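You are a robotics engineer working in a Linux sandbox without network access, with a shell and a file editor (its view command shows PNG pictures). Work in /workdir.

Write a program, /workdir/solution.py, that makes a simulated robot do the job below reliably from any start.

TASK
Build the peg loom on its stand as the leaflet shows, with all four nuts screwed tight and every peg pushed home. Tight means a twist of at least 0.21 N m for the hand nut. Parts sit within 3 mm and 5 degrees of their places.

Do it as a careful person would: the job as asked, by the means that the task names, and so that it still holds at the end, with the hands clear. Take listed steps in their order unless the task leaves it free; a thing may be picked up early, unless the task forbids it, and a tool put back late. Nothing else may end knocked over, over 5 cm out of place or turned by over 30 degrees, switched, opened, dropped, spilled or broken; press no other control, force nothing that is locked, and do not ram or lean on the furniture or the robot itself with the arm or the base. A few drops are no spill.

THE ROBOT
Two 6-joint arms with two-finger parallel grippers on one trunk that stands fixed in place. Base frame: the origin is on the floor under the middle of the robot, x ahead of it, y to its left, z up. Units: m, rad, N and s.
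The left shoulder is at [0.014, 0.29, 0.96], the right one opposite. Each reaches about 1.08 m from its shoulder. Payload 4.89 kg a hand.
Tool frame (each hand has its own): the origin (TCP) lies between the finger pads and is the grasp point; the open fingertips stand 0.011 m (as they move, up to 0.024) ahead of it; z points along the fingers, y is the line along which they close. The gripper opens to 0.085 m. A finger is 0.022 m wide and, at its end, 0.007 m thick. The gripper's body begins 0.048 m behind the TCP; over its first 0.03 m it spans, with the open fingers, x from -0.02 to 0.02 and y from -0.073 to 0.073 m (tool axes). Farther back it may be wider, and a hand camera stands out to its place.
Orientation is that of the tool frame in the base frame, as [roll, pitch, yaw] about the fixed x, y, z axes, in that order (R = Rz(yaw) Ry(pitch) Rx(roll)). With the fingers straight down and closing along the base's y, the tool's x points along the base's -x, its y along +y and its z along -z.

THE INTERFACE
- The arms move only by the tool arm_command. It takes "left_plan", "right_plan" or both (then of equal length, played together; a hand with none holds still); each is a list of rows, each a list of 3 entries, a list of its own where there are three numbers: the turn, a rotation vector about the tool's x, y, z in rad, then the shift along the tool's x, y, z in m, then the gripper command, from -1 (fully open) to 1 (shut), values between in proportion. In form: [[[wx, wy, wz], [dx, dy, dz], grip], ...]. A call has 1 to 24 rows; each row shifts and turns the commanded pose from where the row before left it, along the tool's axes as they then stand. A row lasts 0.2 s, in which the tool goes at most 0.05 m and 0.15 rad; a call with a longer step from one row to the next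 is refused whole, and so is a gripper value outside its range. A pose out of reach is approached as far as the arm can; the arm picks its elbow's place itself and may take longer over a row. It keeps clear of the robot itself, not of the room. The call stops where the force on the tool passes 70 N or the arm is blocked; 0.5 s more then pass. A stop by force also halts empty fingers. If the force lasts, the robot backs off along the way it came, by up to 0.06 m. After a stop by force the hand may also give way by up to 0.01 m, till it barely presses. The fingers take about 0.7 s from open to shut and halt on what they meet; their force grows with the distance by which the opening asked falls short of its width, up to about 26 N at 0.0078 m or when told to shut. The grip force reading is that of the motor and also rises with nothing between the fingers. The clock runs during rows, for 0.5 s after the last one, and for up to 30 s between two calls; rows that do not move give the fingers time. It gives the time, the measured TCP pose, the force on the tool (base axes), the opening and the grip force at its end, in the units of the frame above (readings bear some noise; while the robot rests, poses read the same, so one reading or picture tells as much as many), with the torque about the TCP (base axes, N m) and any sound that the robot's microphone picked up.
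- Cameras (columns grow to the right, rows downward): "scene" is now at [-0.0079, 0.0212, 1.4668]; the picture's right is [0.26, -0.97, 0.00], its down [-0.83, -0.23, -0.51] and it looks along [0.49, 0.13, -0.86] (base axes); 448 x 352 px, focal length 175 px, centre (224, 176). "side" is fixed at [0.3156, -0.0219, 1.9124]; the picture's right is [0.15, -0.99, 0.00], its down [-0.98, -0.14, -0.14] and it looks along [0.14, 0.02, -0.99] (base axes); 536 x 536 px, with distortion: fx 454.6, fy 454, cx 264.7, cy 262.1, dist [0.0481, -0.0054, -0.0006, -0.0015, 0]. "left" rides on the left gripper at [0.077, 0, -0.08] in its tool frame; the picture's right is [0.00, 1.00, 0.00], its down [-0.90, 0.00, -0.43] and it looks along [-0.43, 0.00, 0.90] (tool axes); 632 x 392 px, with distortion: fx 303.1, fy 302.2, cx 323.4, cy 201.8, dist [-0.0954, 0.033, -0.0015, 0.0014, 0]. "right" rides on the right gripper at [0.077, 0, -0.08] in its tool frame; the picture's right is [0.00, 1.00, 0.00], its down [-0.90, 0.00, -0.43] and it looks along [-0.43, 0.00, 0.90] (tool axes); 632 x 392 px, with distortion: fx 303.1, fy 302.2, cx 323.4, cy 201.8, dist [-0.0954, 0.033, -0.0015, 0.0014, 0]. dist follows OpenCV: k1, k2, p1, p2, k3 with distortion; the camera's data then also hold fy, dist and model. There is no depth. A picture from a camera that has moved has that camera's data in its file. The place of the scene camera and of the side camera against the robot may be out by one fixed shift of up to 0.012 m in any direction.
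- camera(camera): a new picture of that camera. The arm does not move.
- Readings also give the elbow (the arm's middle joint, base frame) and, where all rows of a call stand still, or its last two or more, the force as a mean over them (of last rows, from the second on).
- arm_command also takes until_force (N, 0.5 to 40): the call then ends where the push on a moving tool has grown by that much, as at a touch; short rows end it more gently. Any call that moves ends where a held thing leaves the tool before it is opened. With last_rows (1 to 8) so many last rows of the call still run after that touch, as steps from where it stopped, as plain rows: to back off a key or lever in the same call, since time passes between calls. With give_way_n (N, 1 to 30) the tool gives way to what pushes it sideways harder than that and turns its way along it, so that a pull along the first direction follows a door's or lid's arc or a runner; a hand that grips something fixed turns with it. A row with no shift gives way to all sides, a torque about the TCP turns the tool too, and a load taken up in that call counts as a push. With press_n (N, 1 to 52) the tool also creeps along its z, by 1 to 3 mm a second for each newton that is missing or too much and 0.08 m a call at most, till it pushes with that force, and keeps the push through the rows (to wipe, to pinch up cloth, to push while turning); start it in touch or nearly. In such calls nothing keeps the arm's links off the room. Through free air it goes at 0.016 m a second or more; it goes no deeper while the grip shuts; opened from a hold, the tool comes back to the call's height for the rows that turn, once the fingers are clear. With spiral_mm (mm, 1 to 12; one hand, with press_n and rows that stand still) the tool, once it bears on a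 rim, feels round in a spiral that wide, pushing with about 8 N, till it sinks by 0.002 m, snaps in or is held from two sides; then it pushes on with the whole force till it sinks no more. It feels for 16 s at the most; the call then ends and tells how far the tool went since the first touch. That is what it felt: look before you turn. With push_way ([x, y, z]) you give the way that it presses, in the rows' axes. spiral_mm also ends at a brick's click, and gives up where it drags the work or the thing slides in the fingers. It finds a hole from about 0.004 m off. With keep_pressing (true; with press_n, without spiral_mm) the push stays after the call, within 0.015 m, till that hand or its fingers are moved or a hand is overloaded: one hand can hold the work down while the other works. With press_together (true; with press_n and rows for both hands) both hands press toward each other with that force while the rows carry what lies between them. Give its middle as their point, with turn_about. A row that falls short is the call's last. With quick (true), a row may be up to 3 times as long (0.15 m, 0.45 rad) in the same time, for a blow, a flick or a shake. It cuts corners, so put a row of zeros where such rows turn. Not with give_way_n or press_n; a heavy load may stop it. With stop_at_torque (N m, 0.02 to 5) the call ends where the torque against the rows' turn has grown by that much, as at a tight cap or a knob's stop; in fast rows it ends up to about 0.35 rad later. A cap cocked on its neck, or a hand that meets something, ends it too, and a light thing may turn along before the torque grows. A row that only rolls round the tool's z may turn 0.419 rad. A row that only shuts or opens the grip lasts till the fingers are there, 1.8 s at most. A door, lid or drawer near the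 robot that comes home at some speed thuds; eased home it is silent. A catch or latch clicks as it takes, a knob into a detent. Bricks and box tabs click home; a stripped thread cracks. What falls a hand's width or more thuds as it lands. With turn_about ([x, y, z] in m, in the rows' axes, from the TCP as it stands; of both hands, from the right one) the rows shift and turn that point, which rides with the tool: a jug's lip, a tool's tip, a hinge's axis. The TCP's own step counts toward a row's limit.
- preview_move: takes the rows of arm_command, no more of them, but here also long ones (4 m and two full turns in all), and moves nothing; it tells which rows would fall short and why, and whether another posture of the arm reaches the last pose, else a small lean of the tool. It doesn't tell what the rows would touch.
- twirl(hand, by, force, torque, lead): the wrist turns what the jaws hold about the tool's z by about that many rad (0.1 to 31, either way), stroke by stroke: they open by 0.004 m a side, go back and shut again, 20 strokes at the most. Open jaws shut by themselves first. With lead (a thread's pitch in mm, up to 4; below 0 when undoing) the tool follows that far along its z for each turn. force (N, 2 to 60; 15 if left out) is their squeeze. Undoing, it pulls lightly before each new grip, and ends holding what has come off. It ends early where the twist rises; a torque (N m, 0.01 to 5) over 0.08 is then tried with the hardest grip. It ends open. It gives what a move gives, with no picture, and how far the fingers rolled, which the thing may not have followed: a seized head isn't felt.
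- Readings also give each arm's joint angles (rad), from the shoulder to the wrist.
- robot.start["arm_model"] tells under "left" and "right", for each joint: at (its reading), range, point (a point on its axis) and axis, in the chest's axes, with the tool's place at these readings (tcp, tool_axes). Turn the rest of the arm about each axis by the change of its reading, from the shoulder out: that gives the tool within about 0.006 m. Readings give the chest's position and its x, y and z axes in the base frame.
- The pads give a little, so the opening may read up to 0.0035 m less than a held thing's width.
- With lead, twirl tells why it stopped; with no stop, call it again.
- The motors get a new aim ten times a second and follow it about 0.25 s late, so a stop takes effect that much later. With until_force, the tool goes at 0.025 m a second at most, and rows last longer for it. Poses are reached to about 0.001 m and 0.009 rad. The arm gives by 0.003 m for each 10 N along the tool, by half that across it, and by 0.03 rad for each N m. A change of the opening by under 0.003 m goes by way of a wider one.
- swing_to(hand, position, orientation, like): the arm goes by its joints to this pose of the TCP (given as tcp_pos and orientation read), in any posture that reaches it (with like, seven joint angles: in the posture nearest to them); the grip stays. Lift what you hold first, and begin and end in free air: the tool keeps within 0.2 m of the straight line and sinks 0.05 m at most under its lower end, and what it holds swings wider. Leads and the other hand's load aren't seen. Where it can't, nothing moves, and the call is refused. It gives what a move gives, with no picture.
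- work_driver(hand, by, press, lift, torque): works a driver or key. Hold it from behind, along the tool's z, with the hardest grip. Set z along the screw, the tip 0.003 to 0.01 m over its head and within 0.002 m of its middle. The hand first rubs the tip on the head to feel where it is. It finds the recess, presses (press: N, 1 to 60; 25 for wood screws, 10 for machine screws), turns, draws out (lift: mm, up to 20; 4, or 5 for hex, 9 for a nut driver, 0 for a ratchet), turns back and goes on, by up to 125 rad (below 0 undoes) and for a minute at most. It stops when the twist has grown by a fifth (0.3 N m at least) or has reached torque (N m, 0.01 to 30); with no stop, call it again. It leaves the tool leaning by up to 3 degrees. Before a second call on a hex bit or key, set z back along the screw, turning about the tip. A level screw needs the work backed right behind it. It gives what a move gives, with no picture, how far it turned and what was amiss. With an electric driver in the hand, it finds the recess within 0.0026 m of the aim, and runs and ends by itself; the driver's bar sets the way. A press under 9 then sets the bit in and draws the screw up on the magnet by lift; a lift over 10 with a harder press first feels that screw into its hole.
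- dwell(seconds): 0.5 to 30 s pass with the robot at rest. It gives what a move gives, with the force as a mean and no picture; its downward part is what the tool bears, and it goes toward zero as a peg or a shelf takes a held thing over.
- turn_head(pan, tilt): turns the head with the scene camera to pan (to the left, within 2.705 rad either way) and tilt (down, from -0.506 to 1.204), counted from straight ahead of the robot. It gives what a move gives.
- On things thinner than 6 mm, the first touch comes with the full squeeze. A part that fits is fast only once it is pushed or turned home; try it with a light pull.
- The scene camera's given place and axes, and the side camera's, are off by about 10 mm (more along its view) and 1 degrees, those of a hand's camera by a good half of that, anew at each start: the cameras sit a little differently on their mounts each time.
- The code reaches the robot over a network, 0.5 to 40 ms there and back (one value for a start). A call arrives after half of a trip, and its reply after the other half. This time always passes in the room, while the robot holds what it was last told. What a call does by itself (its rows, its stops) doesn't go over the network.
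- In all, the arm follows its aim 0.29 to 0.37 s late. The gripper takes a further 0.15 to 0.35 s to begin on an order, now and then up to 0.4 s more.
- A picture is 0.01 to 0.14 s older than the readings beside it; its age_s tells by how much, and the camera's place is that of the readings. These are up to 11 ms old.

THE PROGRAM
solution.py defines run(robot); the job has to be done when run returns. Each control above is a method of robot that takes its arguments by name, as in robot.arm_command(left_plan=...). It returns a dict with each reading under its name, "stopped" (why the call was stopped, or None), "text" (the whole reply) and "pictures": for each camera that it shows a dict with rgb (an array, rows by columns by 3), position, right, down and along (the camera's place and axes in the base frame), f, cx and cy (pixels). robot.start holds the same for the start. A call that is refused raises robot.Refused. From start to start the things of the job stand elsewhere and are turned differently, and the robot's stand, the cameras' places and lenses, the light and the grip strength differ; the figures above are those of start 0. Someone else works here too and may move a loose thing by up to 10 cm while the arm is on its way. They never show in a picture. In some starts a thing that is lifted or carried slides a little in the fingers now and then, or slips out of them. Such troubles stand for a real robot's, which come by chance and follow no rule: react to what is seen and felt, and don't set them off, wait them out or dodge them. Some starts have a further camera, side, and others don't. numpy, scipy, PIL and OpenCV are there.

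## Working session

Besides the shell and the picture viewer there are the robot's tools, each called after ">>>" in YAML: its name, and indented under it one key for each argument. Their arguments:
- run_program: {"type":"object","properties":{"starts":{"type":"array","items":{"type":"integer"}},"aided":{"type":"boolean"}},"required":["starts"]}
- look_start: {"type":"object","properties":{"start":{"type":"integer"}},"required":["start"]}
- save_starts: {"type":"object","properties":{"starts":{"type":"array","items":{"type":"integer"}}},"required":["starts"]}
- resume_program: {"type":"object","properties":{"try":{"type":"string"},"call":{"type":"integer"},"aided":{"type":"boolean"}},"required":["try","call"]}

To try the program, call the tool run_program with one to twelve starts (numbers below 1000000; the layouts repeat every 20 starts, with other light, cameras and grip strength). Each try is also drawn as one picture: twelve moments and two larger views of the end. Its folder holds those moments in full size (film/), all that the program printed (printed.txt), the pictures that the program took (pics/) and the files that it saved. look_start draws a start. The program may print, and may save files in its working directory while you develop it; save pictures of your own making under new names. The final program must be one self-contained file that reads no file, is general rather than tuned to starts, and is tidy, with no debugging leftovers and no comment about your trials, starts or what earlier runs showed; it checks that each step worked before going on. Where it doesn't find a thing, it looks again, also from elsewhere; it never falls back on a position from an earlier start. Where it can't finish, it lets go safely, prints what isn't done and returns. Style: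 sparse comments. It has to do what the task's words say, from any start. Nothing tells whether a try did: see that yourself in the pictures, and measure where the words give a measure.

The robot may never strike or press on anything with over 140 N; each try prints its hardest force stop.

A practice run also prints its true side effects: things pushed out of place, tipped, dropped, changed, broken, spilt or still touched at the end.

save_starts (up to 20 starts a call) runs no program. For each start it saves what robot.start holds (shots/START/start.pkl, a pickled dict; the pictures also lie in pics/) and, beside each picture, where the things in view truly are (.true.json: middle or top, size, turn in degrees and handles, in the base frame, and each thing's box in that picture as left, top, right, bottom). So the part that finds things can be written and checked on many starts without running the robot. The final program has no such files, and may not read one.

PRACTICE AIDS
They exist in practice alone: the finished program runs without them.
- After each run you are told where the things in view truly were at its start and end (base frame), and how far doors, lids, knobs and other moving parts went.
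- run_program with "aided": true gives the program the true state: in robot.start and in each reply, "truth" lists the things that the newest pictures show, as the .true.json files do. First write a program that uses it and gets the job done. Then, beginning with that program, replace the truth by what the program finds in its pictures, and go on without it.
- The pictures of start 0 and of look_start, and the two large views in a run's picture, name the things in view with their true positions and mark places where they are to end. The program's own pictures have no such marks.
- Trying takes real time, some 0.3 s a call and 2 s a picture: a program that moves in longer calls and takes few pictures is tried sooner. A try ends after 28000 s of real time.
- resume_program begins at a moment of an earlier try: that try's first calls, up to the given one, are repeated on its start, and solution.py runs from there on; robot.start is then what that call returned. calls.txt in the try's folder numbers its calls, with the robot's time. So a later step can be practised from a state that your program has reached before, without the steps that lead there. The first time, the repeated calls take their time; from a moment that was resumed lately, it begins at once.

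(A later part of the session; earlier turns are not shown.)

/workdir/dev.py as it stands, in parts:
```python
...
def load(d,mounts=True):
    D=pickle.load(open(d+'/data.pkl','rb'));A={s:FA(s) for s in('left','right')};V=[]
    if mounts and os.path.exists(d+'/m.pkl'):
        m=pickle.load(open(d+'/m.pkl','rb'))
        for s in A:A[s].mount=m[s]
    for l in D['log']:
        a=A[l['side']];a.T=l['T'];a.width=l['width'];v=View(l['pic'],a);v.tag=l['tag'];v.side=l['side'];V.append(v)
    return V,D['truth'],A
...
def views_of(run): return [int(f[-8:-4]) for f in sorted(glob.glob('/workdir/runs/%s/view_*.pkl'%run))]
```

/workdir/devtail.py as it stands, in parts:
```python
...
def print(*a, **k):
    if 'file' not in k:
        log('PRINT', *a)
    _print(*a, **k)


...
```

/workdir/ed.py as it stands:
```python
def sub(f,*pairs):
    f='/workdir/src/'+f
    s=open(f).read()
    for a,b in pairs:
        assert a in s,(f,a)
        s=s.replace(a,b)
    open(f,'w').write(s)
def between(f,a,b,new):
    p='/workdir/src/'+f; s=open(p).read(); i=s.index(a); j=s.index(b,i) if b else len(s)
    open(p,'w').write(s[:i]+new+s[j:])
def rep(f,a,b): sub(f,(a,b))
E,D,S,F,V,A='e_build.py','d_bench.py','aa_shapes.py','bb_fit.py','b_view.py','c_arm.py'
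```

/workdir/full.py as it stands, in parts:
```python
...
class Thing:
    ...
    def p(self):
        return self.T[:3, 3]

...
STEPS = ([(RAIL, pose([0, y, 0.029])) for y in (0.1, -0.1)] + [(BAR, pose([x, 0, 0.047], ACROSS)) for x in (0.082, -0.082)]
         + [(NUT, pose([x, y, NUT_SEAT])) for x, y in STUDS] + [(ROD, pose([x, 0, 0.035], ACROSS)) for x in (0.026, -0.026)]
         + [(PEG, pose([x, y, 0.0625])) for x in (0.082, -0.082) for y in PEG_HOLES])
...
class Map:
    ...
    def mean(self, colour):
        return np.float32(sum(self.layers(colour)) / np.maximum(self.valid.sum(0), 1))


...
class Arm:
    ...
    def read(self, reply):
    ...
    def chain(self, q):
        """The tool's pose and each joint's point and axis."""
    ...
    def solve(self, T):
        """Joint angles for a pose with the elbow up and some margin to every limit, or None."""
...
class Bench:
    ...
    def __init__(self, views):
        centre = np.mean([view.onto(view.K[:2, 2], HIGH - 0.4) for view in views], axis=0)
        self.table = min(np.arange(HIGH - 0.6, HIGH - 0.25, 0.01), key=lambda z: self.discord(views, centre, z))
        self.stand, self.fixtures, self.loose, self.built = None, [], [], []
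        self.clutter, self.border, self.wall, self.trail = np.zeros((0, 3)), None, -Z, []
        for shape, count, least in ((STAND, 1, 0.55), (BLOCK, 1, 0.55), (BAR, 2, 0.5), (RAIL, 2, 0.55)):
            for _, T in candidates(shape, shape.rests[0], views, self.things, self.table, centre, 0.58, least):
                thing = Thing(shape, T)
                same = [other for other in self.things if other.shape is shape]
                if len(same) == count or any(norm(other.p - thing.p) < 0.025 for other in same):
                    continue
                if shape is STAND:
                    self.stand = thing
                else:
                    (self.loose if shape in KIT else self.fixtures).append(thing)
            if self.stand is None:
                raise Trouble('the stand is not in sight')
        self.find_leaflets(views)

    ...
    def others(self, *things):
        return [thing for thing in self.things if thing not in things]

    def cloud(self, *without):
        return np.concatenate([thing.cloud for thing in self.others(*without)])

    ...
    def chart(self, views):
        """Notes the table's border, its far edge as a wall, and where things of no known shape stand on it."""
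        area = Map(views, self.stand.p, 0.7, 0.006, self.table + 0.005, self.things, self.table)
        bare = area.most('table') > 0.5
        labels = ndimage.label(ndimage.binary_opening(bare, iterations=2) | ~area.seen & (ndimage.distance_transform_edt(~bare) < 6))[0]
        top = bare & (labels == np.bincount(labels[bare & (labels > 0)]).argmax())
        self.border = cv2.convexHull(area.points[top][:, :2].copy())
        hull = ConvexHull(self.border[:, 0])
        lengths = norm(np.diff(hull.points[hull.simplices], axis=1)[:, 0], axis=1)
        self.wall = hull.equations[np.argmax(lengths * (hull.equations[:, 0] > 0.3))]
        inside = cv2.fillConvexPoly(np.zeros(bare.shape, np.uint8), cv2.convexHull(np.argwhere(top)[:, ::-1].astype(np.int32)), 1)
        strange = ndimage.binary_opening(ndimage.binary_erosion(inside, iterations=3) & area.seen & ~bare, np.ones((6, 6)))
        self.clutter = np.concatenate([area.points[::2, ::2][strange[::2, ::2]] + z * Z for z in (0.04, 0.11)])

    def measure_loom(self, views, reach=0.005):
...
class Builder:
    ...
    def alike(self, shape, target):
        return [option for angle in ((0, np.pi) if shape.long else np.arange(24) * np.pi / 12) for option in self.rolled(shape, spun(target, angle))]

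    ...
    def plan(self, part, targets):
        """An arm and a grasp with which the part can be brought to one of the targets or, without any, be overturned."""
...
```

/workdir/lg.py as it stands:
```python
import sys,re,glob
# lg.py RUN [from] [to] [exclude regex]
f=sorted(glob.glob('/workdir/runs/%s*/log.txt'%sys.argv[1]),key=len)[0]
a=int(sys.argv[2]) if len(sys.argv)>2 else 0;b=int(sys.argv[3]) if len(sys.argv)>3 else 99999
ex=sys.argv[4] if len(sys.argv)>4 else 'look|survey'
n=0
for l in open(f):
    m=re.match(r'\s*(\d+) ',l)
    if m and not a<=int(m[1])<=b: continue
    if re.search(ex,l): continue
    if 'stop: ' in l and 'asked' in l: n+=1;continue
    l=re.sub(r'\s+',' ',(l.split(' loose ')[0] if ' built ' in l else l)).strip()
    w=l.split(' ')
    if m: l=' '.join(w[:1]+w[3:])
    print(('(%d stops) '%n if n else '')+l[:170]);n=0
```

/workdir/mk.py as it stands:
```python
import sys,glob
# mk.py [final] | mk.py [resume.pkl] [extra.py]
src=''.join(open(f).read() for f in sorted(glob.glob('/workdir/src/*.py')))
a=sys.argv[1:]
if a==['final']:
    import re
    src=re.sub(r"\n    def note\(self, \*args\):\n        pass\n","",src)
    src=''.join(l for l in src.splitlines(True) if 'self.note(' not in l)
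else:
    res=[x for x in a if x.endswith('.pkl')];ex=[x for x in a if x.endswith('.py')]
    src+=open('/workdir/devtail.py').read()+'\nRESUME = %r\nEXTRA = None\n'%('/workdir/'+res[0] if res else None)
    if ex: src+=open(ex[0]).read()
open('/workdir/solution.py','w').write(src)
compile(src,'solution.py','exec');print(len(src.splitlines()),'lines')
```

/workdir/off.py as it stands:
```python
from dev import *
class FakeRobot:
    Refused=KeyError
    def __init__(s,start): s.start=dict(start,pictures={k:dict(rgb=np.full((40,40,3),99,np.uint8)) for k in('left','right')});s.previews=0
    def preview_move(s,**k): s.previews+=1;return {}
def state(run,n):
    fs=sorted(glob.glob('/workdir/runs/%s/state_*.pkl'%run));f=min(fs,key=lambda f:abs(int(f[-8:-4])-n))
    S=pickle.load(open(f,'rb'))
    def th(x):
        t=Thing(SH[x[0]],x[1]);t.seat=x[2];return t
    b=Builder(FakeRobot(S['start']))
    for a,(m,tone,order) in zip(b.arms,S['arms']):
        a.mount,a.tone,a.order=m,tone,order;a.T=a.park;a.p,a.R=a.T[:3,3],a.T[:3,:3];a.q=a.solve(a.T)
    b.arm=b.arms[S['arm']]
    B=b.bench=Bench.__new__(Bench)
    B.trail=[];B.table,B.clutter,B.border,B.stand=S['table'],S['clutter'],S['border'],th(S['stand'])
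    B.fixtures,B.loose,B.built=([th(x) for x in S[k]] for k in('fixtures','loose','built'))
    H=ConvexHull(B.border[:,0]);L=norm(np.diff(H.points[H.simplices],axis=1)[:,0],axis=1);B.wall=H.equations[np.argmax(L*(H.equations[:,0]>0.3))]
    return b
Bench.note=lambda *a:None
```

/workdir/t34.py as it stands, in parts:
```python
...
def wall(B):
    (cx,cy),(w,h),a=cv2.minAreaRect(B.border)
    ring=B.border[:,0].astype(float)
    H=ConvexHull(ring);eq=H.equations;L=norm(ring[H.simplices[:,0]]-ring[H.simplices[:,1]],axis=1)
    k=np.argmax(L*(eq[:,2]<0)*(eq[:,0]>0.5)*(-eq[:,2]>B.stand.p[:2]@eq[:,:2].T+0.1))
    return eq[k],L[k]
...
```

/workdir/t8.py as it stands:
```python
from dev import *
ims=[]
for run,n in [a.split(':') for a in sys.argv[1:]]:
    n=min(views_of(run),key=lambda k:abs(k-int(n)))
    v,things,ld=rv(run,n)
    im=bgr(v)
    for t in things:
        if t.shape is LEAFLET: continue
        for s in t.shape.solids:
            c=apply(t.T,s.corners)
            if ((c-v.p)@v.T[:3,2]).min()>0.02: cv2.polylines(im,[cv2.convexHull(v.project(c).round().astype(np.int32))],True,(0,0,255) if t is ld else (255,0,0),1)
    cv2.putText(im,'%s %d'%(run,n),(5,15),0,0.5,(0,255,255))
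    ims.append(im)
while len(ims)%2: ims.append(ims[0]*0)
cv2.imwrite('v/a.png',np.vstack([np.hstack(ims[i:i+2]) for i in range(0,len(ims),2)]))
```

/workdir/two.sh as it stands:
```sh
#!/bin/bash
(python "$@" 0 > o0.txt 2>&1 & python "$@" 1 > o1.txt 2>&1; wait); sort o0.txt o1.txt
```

View /workdir/runs/042_start125/film.png

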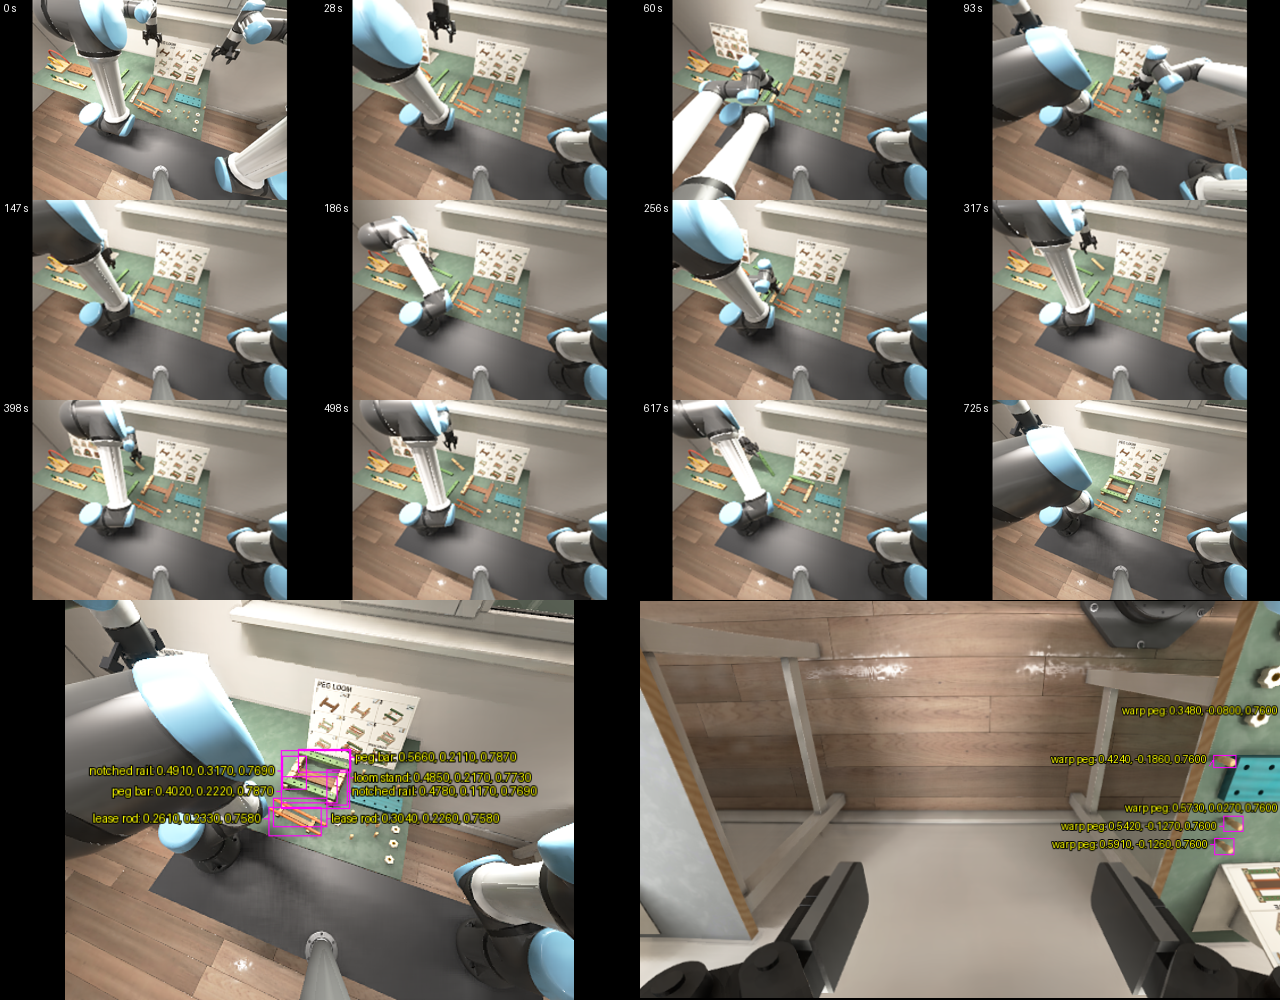

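View /workdir/v/a.png

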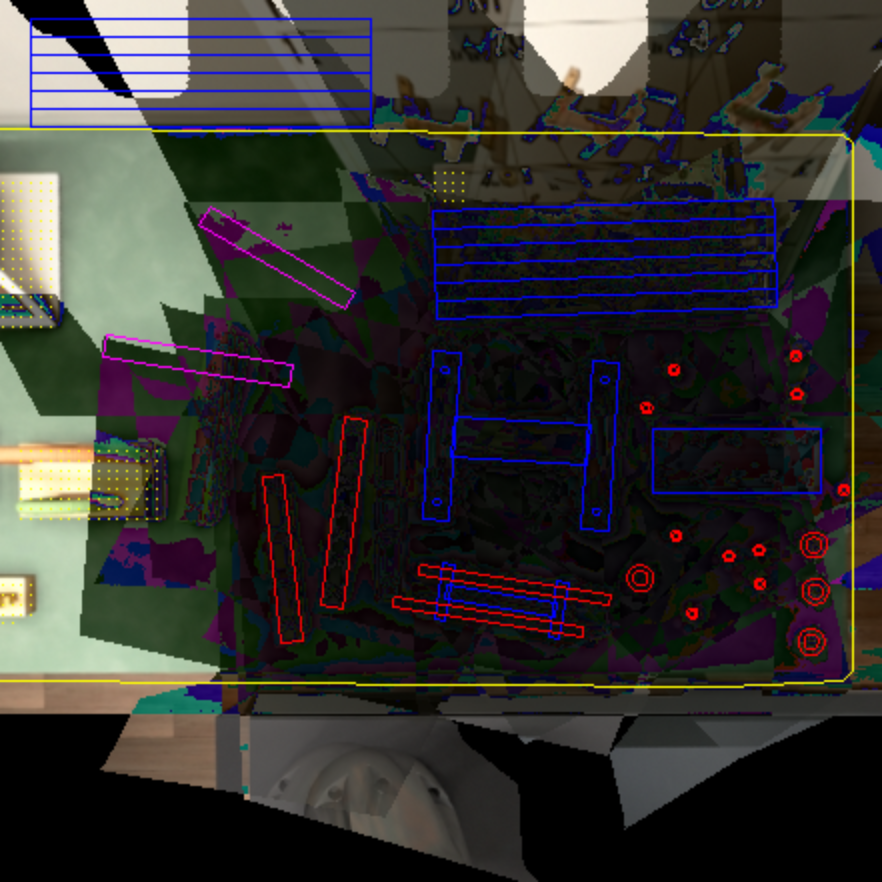

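```bash
cd /workdir && cat > t37.py <<'E'
from off import *
run='042_start125'
b=state(run,0);B=b.bench
c=B.clutter[B.clutter[:,0]>0.6];c=c[c[:,1]>0.7];print('leaflet clutter',c.min(0),c.max(0))
for n in views_of(run):
    if 55<n<262:
        D=pickle.load(open('runs/%s/view_%04d.pkl'%(run,n),'rb'));arm=b.arms[D['side']=='right'];q=arm.solve(D['T'])
        J=arm.chain(q)[1][3:]
        if J[:,1].max()>0.68: print(n,D['T'][:3,3].round(2),D['T'][:3,2].round(2),J.round(2).tolist())
E
python t37.py; python t8.py 042_start125:16 042_start125:77 042_start125:102 042_start125:132 042_start125:152 042_start125:227
```

```text
leaflet clutter [0.6277 0.8059 0.785 ] [0.8077 0.8899 0.855 ]
78 [0.6  0.83 0.88] [-0.14 -0.81 -0.57] [[0.49, 1.05, 1.09], [0.6, 0.98, 1.09], [0.62, 0.95, 0.96]]
104 [0.53 0.69 0.98] [ 0.  0. -1.] [[0.37, 0.71, 1.23], [0.46, 0.62, 1.23], [0.53, 0.68, 1.13]]
132 [0.71 0.72 0.88] [ 0.   -0.82 -0.58] [[0.57, 0.95, 1.09], [0.66, 0.87, 1.09], [0.71, 0.84, 0.96]]
208 [0.71 0.72 0.88] [-0.   -0.82 -0.58] [[0.57, 0.96, 1.09], [0.66, 0.87, 1.09], [0.71, 0.84, 0.96]]
```

View /workdir/v/a.png

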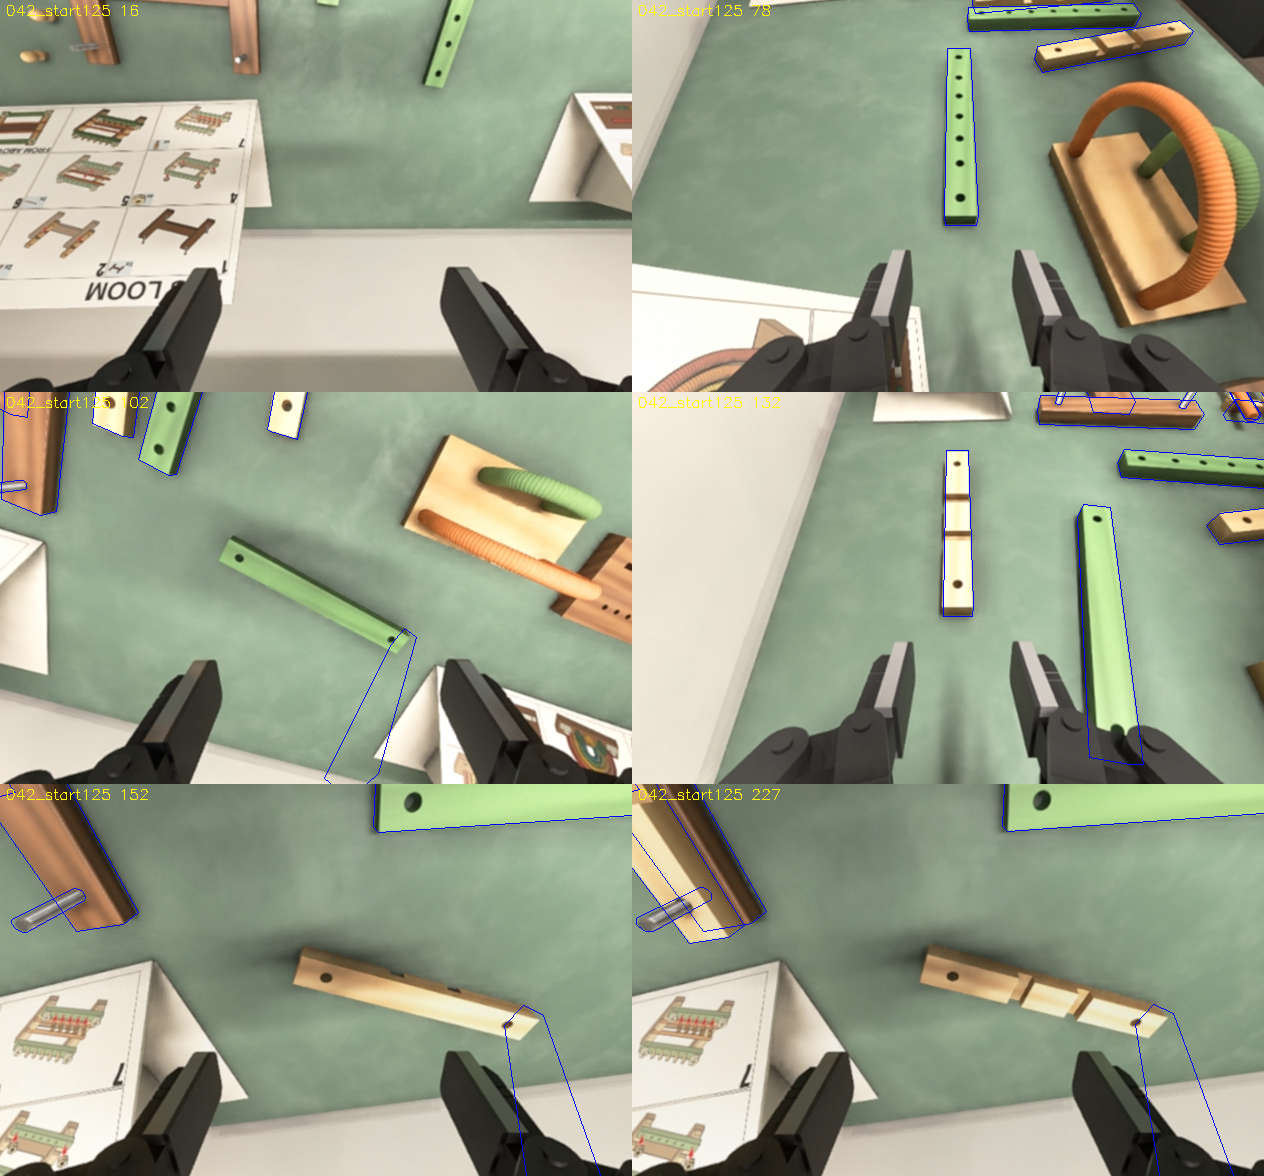

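```bash
cd /workdir && python - <<'EOF'
from ed import *
rep(D,'''        self.clutter, self.border, self.wall, self.trail = np.zeros((0, 3)), None, -Z, []
''','''        self.clutter = self.tall = np.zeros((0, 3))
        self.border, self.wall, self.trail = None, -Z, []
''')
rep(D,"return np.concatenate([thing.cloud for thing in self.others(*without)])","return np.concatenate([thing.cloud for thing in self.others(*without)] + [self.tall])")
rep(D,'''        self.clutter = np.concatenate([area.points[::2, ::2][strange[::2, ::2]] + z * Z for z in (0.04, 0.11)])
''','''        cells = area.points[::2, ::2][strange[::2, ::2]]
        self.clutter = np.concatenate([cells + z * Z for z in (0.04, 0.11)])
        # What stands near the wall may be as tall as a leaflet.
        self.tall = np.concatenate([cells[cells[:, :2] @ self.wall[:2] + self.wall[2] > -0.22] + z * Z for z in (0.16, 0.22, 0.28)])
''')
s=open('off.py').read()
s=s.replace("    return b\n","    c=B.clutter[B.clutter[:,2]<B.table+0.07]-0.04*Z;c=c[c[:,:2]@B.wall[:2]+B.wall[2]>-0.22];B.tall=np.concatenate([c+z*Z for z in (0.16,0.22,0.28)])\n    return b\n")
open('off.py','w').write(s)
EOF
cat > t38.py <<'E'
from off import *
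half=int(sys.argv[1])
for d in sorted(glob.glob('runs/04*_start*')+glob.glob('runs/038_start*'))[half::2]:
    run=d[5:];b=state(run,0);B=b.bench
    c=B.tall[:len(B.tall)//3]
    lab=[]
    if len(c):
        from scipy.cluster.hierarchy import fclusterdata
        k=fclusterdata(c[:,:2],0.03,'distance') if len(c)>1 else np.ones(1)
        lab=['%d@%s'%((k==i).sum(),(c[k==i,:2].mean(0)-B.stand.p[:2]).round(2)) for i in np.unique(k)]
    bad=[]
    for t in B.loose:
        if len(c) and cKDTree(c[:,:2]).query(t.p[:2])[0]<0.2 and t.upright:
            seat=next(s for sh,s in STEPS if sh is t.shape)
            bad.append(t.shape.name[0]+'%.2f'%cKDTree(c[:,:2]).query(t.p[:2])[0]+('' if b.plan(t,b.alike(t.shape,B.stand.T@seat)) else '!!'))
    print(run,lab,bad)
E
./two.sh t38.py 2>&1 | cut -c1-220
```

```text
038_start62 ['18@[ 0.35 -0.21]', '154@[0.26 0.61]'] []
038_start63 ['26@[0.3 0.2]', '112@[0.26 0.63]'] []
038_start66 ['126@[0.26 0.62]'] []
038_start67 ['50@[ 0.34 -0.25]', '109@[0.32 0.62]'] ['p0.18', 'p0.12', 'p0.15', 'p0.12', 'p0.14']
038_start68 ['37@[ 0.28 -0.22]', '104@[0.28 0.63]'] ['n0.15', 'p0.09', 'p0.15', 'p0.16', 'p0.15', 'p0.07']
038_start70 ['66@[ 0.32 -0.09]', '136@[0.32 0.62]'] ['n0.20', 'p0.08', 'p0.16']
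038_start71 ['53@[ 0.28 -0.17]', '84@[0.27 0.64]'] ['n0.06!!', 'p0.08', 'p0.13', 'p0.14']
038_start72 ['111@[0.29 0.63]'] []
038_start75 ['77@[0.61 0.27]'] []
040_start90 ['62@[ 0.32 -0.09]', '139@[0.32 0.62]'] ['n0.20', 'p0.16', 'p0.08']
040_start91 ['55@[ 0.28 -0.18]', '84@[0.27 0.64]'] ['n0.05!!', 'p0.07', 'p0.14', 'p0.13', 'p0.19']
040_start92 ['19@[ 0.35 -0.16]', '112@[0.29 0.63]'] ['p0.14']
040_start93 ['112@[ 0.28 -0.01]', '84@[0.31 0.64]'] ['n0.12', 'p0.12', 'p0.19']
040_start94 ['56@[ 0.31 -0.1 ]', '104@[0.29 0.63]'] ['n0.10', 'n0.15', 'p0.12', 'p0.17']
040_start95 ['90@[0.61 0.27]'] []
040_start96 ['104@[0.3  0.63]'] []
040_start97 ['28@[0.61 0.26]'] []
040_start99 ['18@[ 0.34 -0.13]', '126@[0.27 0.62]'] ['p0.20', 'p0.17', 'p0.13']
041_start160 ['61@[ 0.28 -0.07]', '111@[0.29 0.63]'] ['p0.18']
041_start161 ['120@[0.31 0.62]'] []
041_start162 ['154@[0.26 0.61]'] []
041_start163 ['22@[0.31 0.2 ]', '112@[0.26 0.63]'] []
041_start164 ['31@[ 0.3  -0.17]', '140@[0.26 0.62]'] ['n0.16', 'p0.17', 'p0.17']
041_start165 ['16@[0.32 0.09]', '104@[0.25 0.63]'] []
041_start166 ['126@[0.26 0.62]'] []
041_start167 ['48@[ 0.34 -0.25]', '133@[0.32 0.62]'] ['p0.19', 'p0.13', 'p0.13', 'p0.16', 'p0.16']
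041_start168 ['36@[ 0.28 -0.22]', '103@[0.28 0.63]'] ['n0.15', 'p0.09', 'p0.16', 'p0.15', 'p0.15', 'p0.07']
041_start169 ['21@[ 0.34 -0.24]', '104@[0.31 0.63]'] ['n0.11', 'p0.16', 'p0.19']
042_start121 ['117@[0.31 0.62]'] []
042_start122 ['157@[0.26 0.61]'] []
042_start123 ['21@[0.31 0.2 ]', '112@[0.26 0.63]'] []
042_start124 ['31@[ 0.29 -0.17]', '140@[0.26 0.62]'] ['n0.16', 'p0.17', 'p0.17']
042_start125 ['15@[0.32 0.09]', '104@[0.25 0.63]'] []
042_start130 ['71@[ 0.32 -0.08]', '139@[0.32 0.62]'] ['n0.20', 'p0.08', 'p0.16']
042_start131 ['58@[ 0.28 -0.17]', '84@[0.27 0.64]'] ['n0.05!!', 'p0.19', 'p0.07', 'p0.14', 'p0.13']
042_start137 ['59@[0.63 0.26]'] []
042_start138 ['53@[ 0.36 -0.09]', '117@[0.3  0.62]'] ['p0.17', 'p0.10', 'p0.16']
042_start144 ['38@[ 0.29 -0.17]', '140@[0.26 0.62]'] ['n0.15', 'p0.16', 'p0.16']
```

```bash
cd /workdir && python - <<'EOF'
from ed import *
rep(D,'''        # What stands near the wall may be as tall as a leaflet.
        self.tall = np.concatenate([cells[cells[:, :2] @ self.wall[:2] + self.wall[2] > -0.22] + z * Z for z in (0.16, 0.22, 0.28)])
''','''        # What stands by itself near the wall may be as tall as a leaflet.
        known = cKDTree(np.concatenate([thing.cloud for thing in [self.stand] + self.fixtures])[:, :2])
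        back = (cells[:, :2] @ self.wall[:2] + self.wall[2] > -0.22) & (known.query(cells[:, :2])[0] > 0.09)
        self.tall = np.concatenate([cells[back] + z * Z for z in (0.16, 0.22, 0.28)])
''')
s=open('off.py').read()
s=s.replace(";B.tall=",";c=c[cKDTree(np.concatenate([t.cloud for t in [B.stand]+B.fixtures])[:,:2]).query(c[:,:2])[0]>0.09];B.tall=")
open('off.py','w').write(s)
EOF
./two.sh t38.py 2>&1 | cut -c1-220 | awk '{printf "%s; ", $0} END {print ""}'; for r in 121 122 123 130 131 138; do echo "== $r"; grep -h "PRINT" runs/042_start$r/log.txt | cut -c1-120; grep -h "snug" runs/042_start$r/log.txt | awk '{print $(NF-3),$(NF-2),$(NF-1),$NF}' | tr '\n' '|'; echo; done
```

```text
038_start62 ['129@[0.24 0.61]'] []; 038_start63 ['98@[0.25 0.63]'] []; 038_start66 ['110@[0.25 0.62]'] []; 038_start67 ['92@[0.31 0.62]'] []; 038_start68 ['90@[0.27 0.63]'] []; 038_start70 ['112@[0.3  0.62]'] []; 038_start71 ['66@[0.25 0.64]'] []; 038_start72 ['95@[0.28 0.63]'] []; 038_start75 ['77@[0.61 0.27]'] []; 040_start90 ['112@[0.3  0.62]'] []; 040_start91 ['72@[0.26 0.64]'] []; 040_start92 ['97@[0.28 0.63]'] []; 040_start93 ['84@[0.31 0.64]'] []; 040_start94 ['90@[0.28 0.63]'] []; 040_start95 ['90@[0.61 0.27]'] []; 040_start96 ['92@[0.29 0.63]'] []; 040_start97 ['28@[0.61 0.26]'] []; 040_start99 ['108@[0.26 0.62]'] []; 041_start160 ['88@[0.28 0.63]'] []; 041_start161 ['103@[0.3  0.63]'] []; 041_start162 ['132@[0.25 0.61]'] []; 041_start163 ['93@[0.24 0.63]'] []; 041_start164 ['113@[0.24 0.62]'] []; 041_start165 ['90@[0.24 0.63]'] []; 041_start166 ['115@[0.25 0.63]'] []; 041_start167 ['107@[0.3  0.62]'] []; 041_start168 ['89@[0.27 0.63]'] []; 041_start169 ['86@[0.29 0.64]'] []; 042_start121 ['103@[0.3  0.63]'] []; 042_start122 ['127@[0.24 0.61]'] []; 042_start123 ['93@[0.24 0.63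]'] []; 042_start124 ['121@[0.25 0.62]'] []; 042_start125 ['91@[0.24 0.63]'] []; 042_start130 ['114@[0.3  0.62]'] []; 042_start131 ['73@[0.26 0.64]'] []; 042_start137 ['59@[0.63 0.26]'] []; 042_start138 ['117@[0.3  0.62]'] []; 042_start144 ['121@[0.25 0.62]'] []; 
== 121
 919 1752 2469 PRINT the loom is built
8. 24. 32. 37.]|18. 33. 38. 31.]|31. 15. 34. 46.]|14. 22. 36. 38.]|
== 122
  97  212  412 PRINT trying again: the rail has slipped out
 893 1656 2426 PRINT the loom is built
38. 25. 20. 54.]|23. 20. 43. 44.]|19. 38. 30. 41.]|17. 25. 32. 39.]|
== 123
 802 1476 2235 PRINT the loom is built
11. 48. 26. 25.]|15. 28. 31. 33.]|15. 26. 31. 52.]|18. 29. 24. 47.]|
== 130
 851 1560 2345 PRINT the loom is built
17. 29. 37. 32.]|27. 23. 34. 33.]|25. 33. 23. 50.]|28. 18. 34. 43.]|
== 131
 331  680 1075 PRINT trying again: the nut was not caught squarely
 842 1647 2313 PRINT the loom is built
11. 26. 25. 47.]|13. 38. 31. 34.]|26. 20. 28. 47.]|19. 26. 21. 44.]|
== 138
 352  708 1119 PRINT trying again: the nut has slipped out
 904 1704 2414 PRINT the loom is built
17. 25. 44. 35.]|19. 33. 35. 39.]|28. 36. 21. 37.]|23. 28. 38. 47.]|
```

```bash
cd /workdir && python lg.py 042_start131 318 352 'survey|update|seat | ! (install|rescue|extract|take)|free_hand|asked' | cut -c1-150; python lg.py 042_start138 340 385 'survey|update|seat | ! (install|rescue|extract|take)|free_hand|asked' | cut -c1-150; python lint.py | grep -v "unused local"
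```

```text
320 look left 43
320 loom w0.61 q0.79 m0.80 n619 [ 0.4 -0.05 -1.19]
320 seated q0.91 m0.74 n64 [-0. -0.3 0. ]
320 install nut [-82. 100.] built 6
320 take left nut at [433.27 -54.2 748.79] slack 0.014
322 look left 44
331 width [0.]
331 PRINT trying again: the nut was not caught squarely
333 search
335 look left 45
338 look left 46
341 look left 47
343 look left 48
345 look left 49
347 look left 50
347 loom w0.77 q0.89 m0.86 n2781 [ 0.23 -0.01 -1.33]
347 install nut [-82. 100.] built 6
347 take left nut at [462.63 26. 748.79] slack 0.014
349 look left 51
341 look left 42
341 loom w0.50 q0.66 m0.58 n677 [ 1.32 1.44 -30.63]
341 seated q0.84 m0.90 n69 [ 0.6 -0.2 0. ]
341 install nut [-82. 100.] built 6
342 take left nut at [279.35 57.1 748.57] slack 0.014
344 look left 43
350 width [30.9]
351 lift [-1.5 -0.1 0.9]
352 stop: stopped in row 8 (left hand): the held thing left the tool; the commanded pose is now the measured one {}
352 PRINT trying again: the nut has slipped out
354 search
357 look left 44
360 look left 45
363 look left 46
363 loom w0.71 q0.76 m0.89 n2118 [ 0.52 -0.16 5.18]
363 install nut [-82. 100.] built 6
364 take left nut at [287.49 74.03 748.57] slack 0.014
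366 look left 47
370 width [30.9]
371 lift [-0.2 -0.6 -0.4]
374 look left 48
374 hold q0.64 m0.60 n87 [-0. 0. 0.19 0. ]
374 loom w0.68 q0.80 m0.74 n496 [-0.51 -0.08 0.25]
374 guide q0.74 m0.50 n18 [-0.1 -0.4 0. ]
377 above [-0.48 -0.34 3.01 -0.33 3.65]
379 insert [-0.98 -0.24 7.3 -0.6 -0.4 4.4 ]
380 first turn [-1.28 -0.64 6.41 4.31 -4. 0.5 5.9 ]
undefined SCEN top
undefined PROXY log
undefined PROXY _install
undefined BUILDER look
undefined PROXY look
undefined PROXY run
undefined BUILDER run
unused globals ['ACROSS', 'run', '_look', 'R_', 'B_', 'N_', 'D_', 'P_']
never set set()
never read {'__init__', 'truth', '__getattr__'}
```

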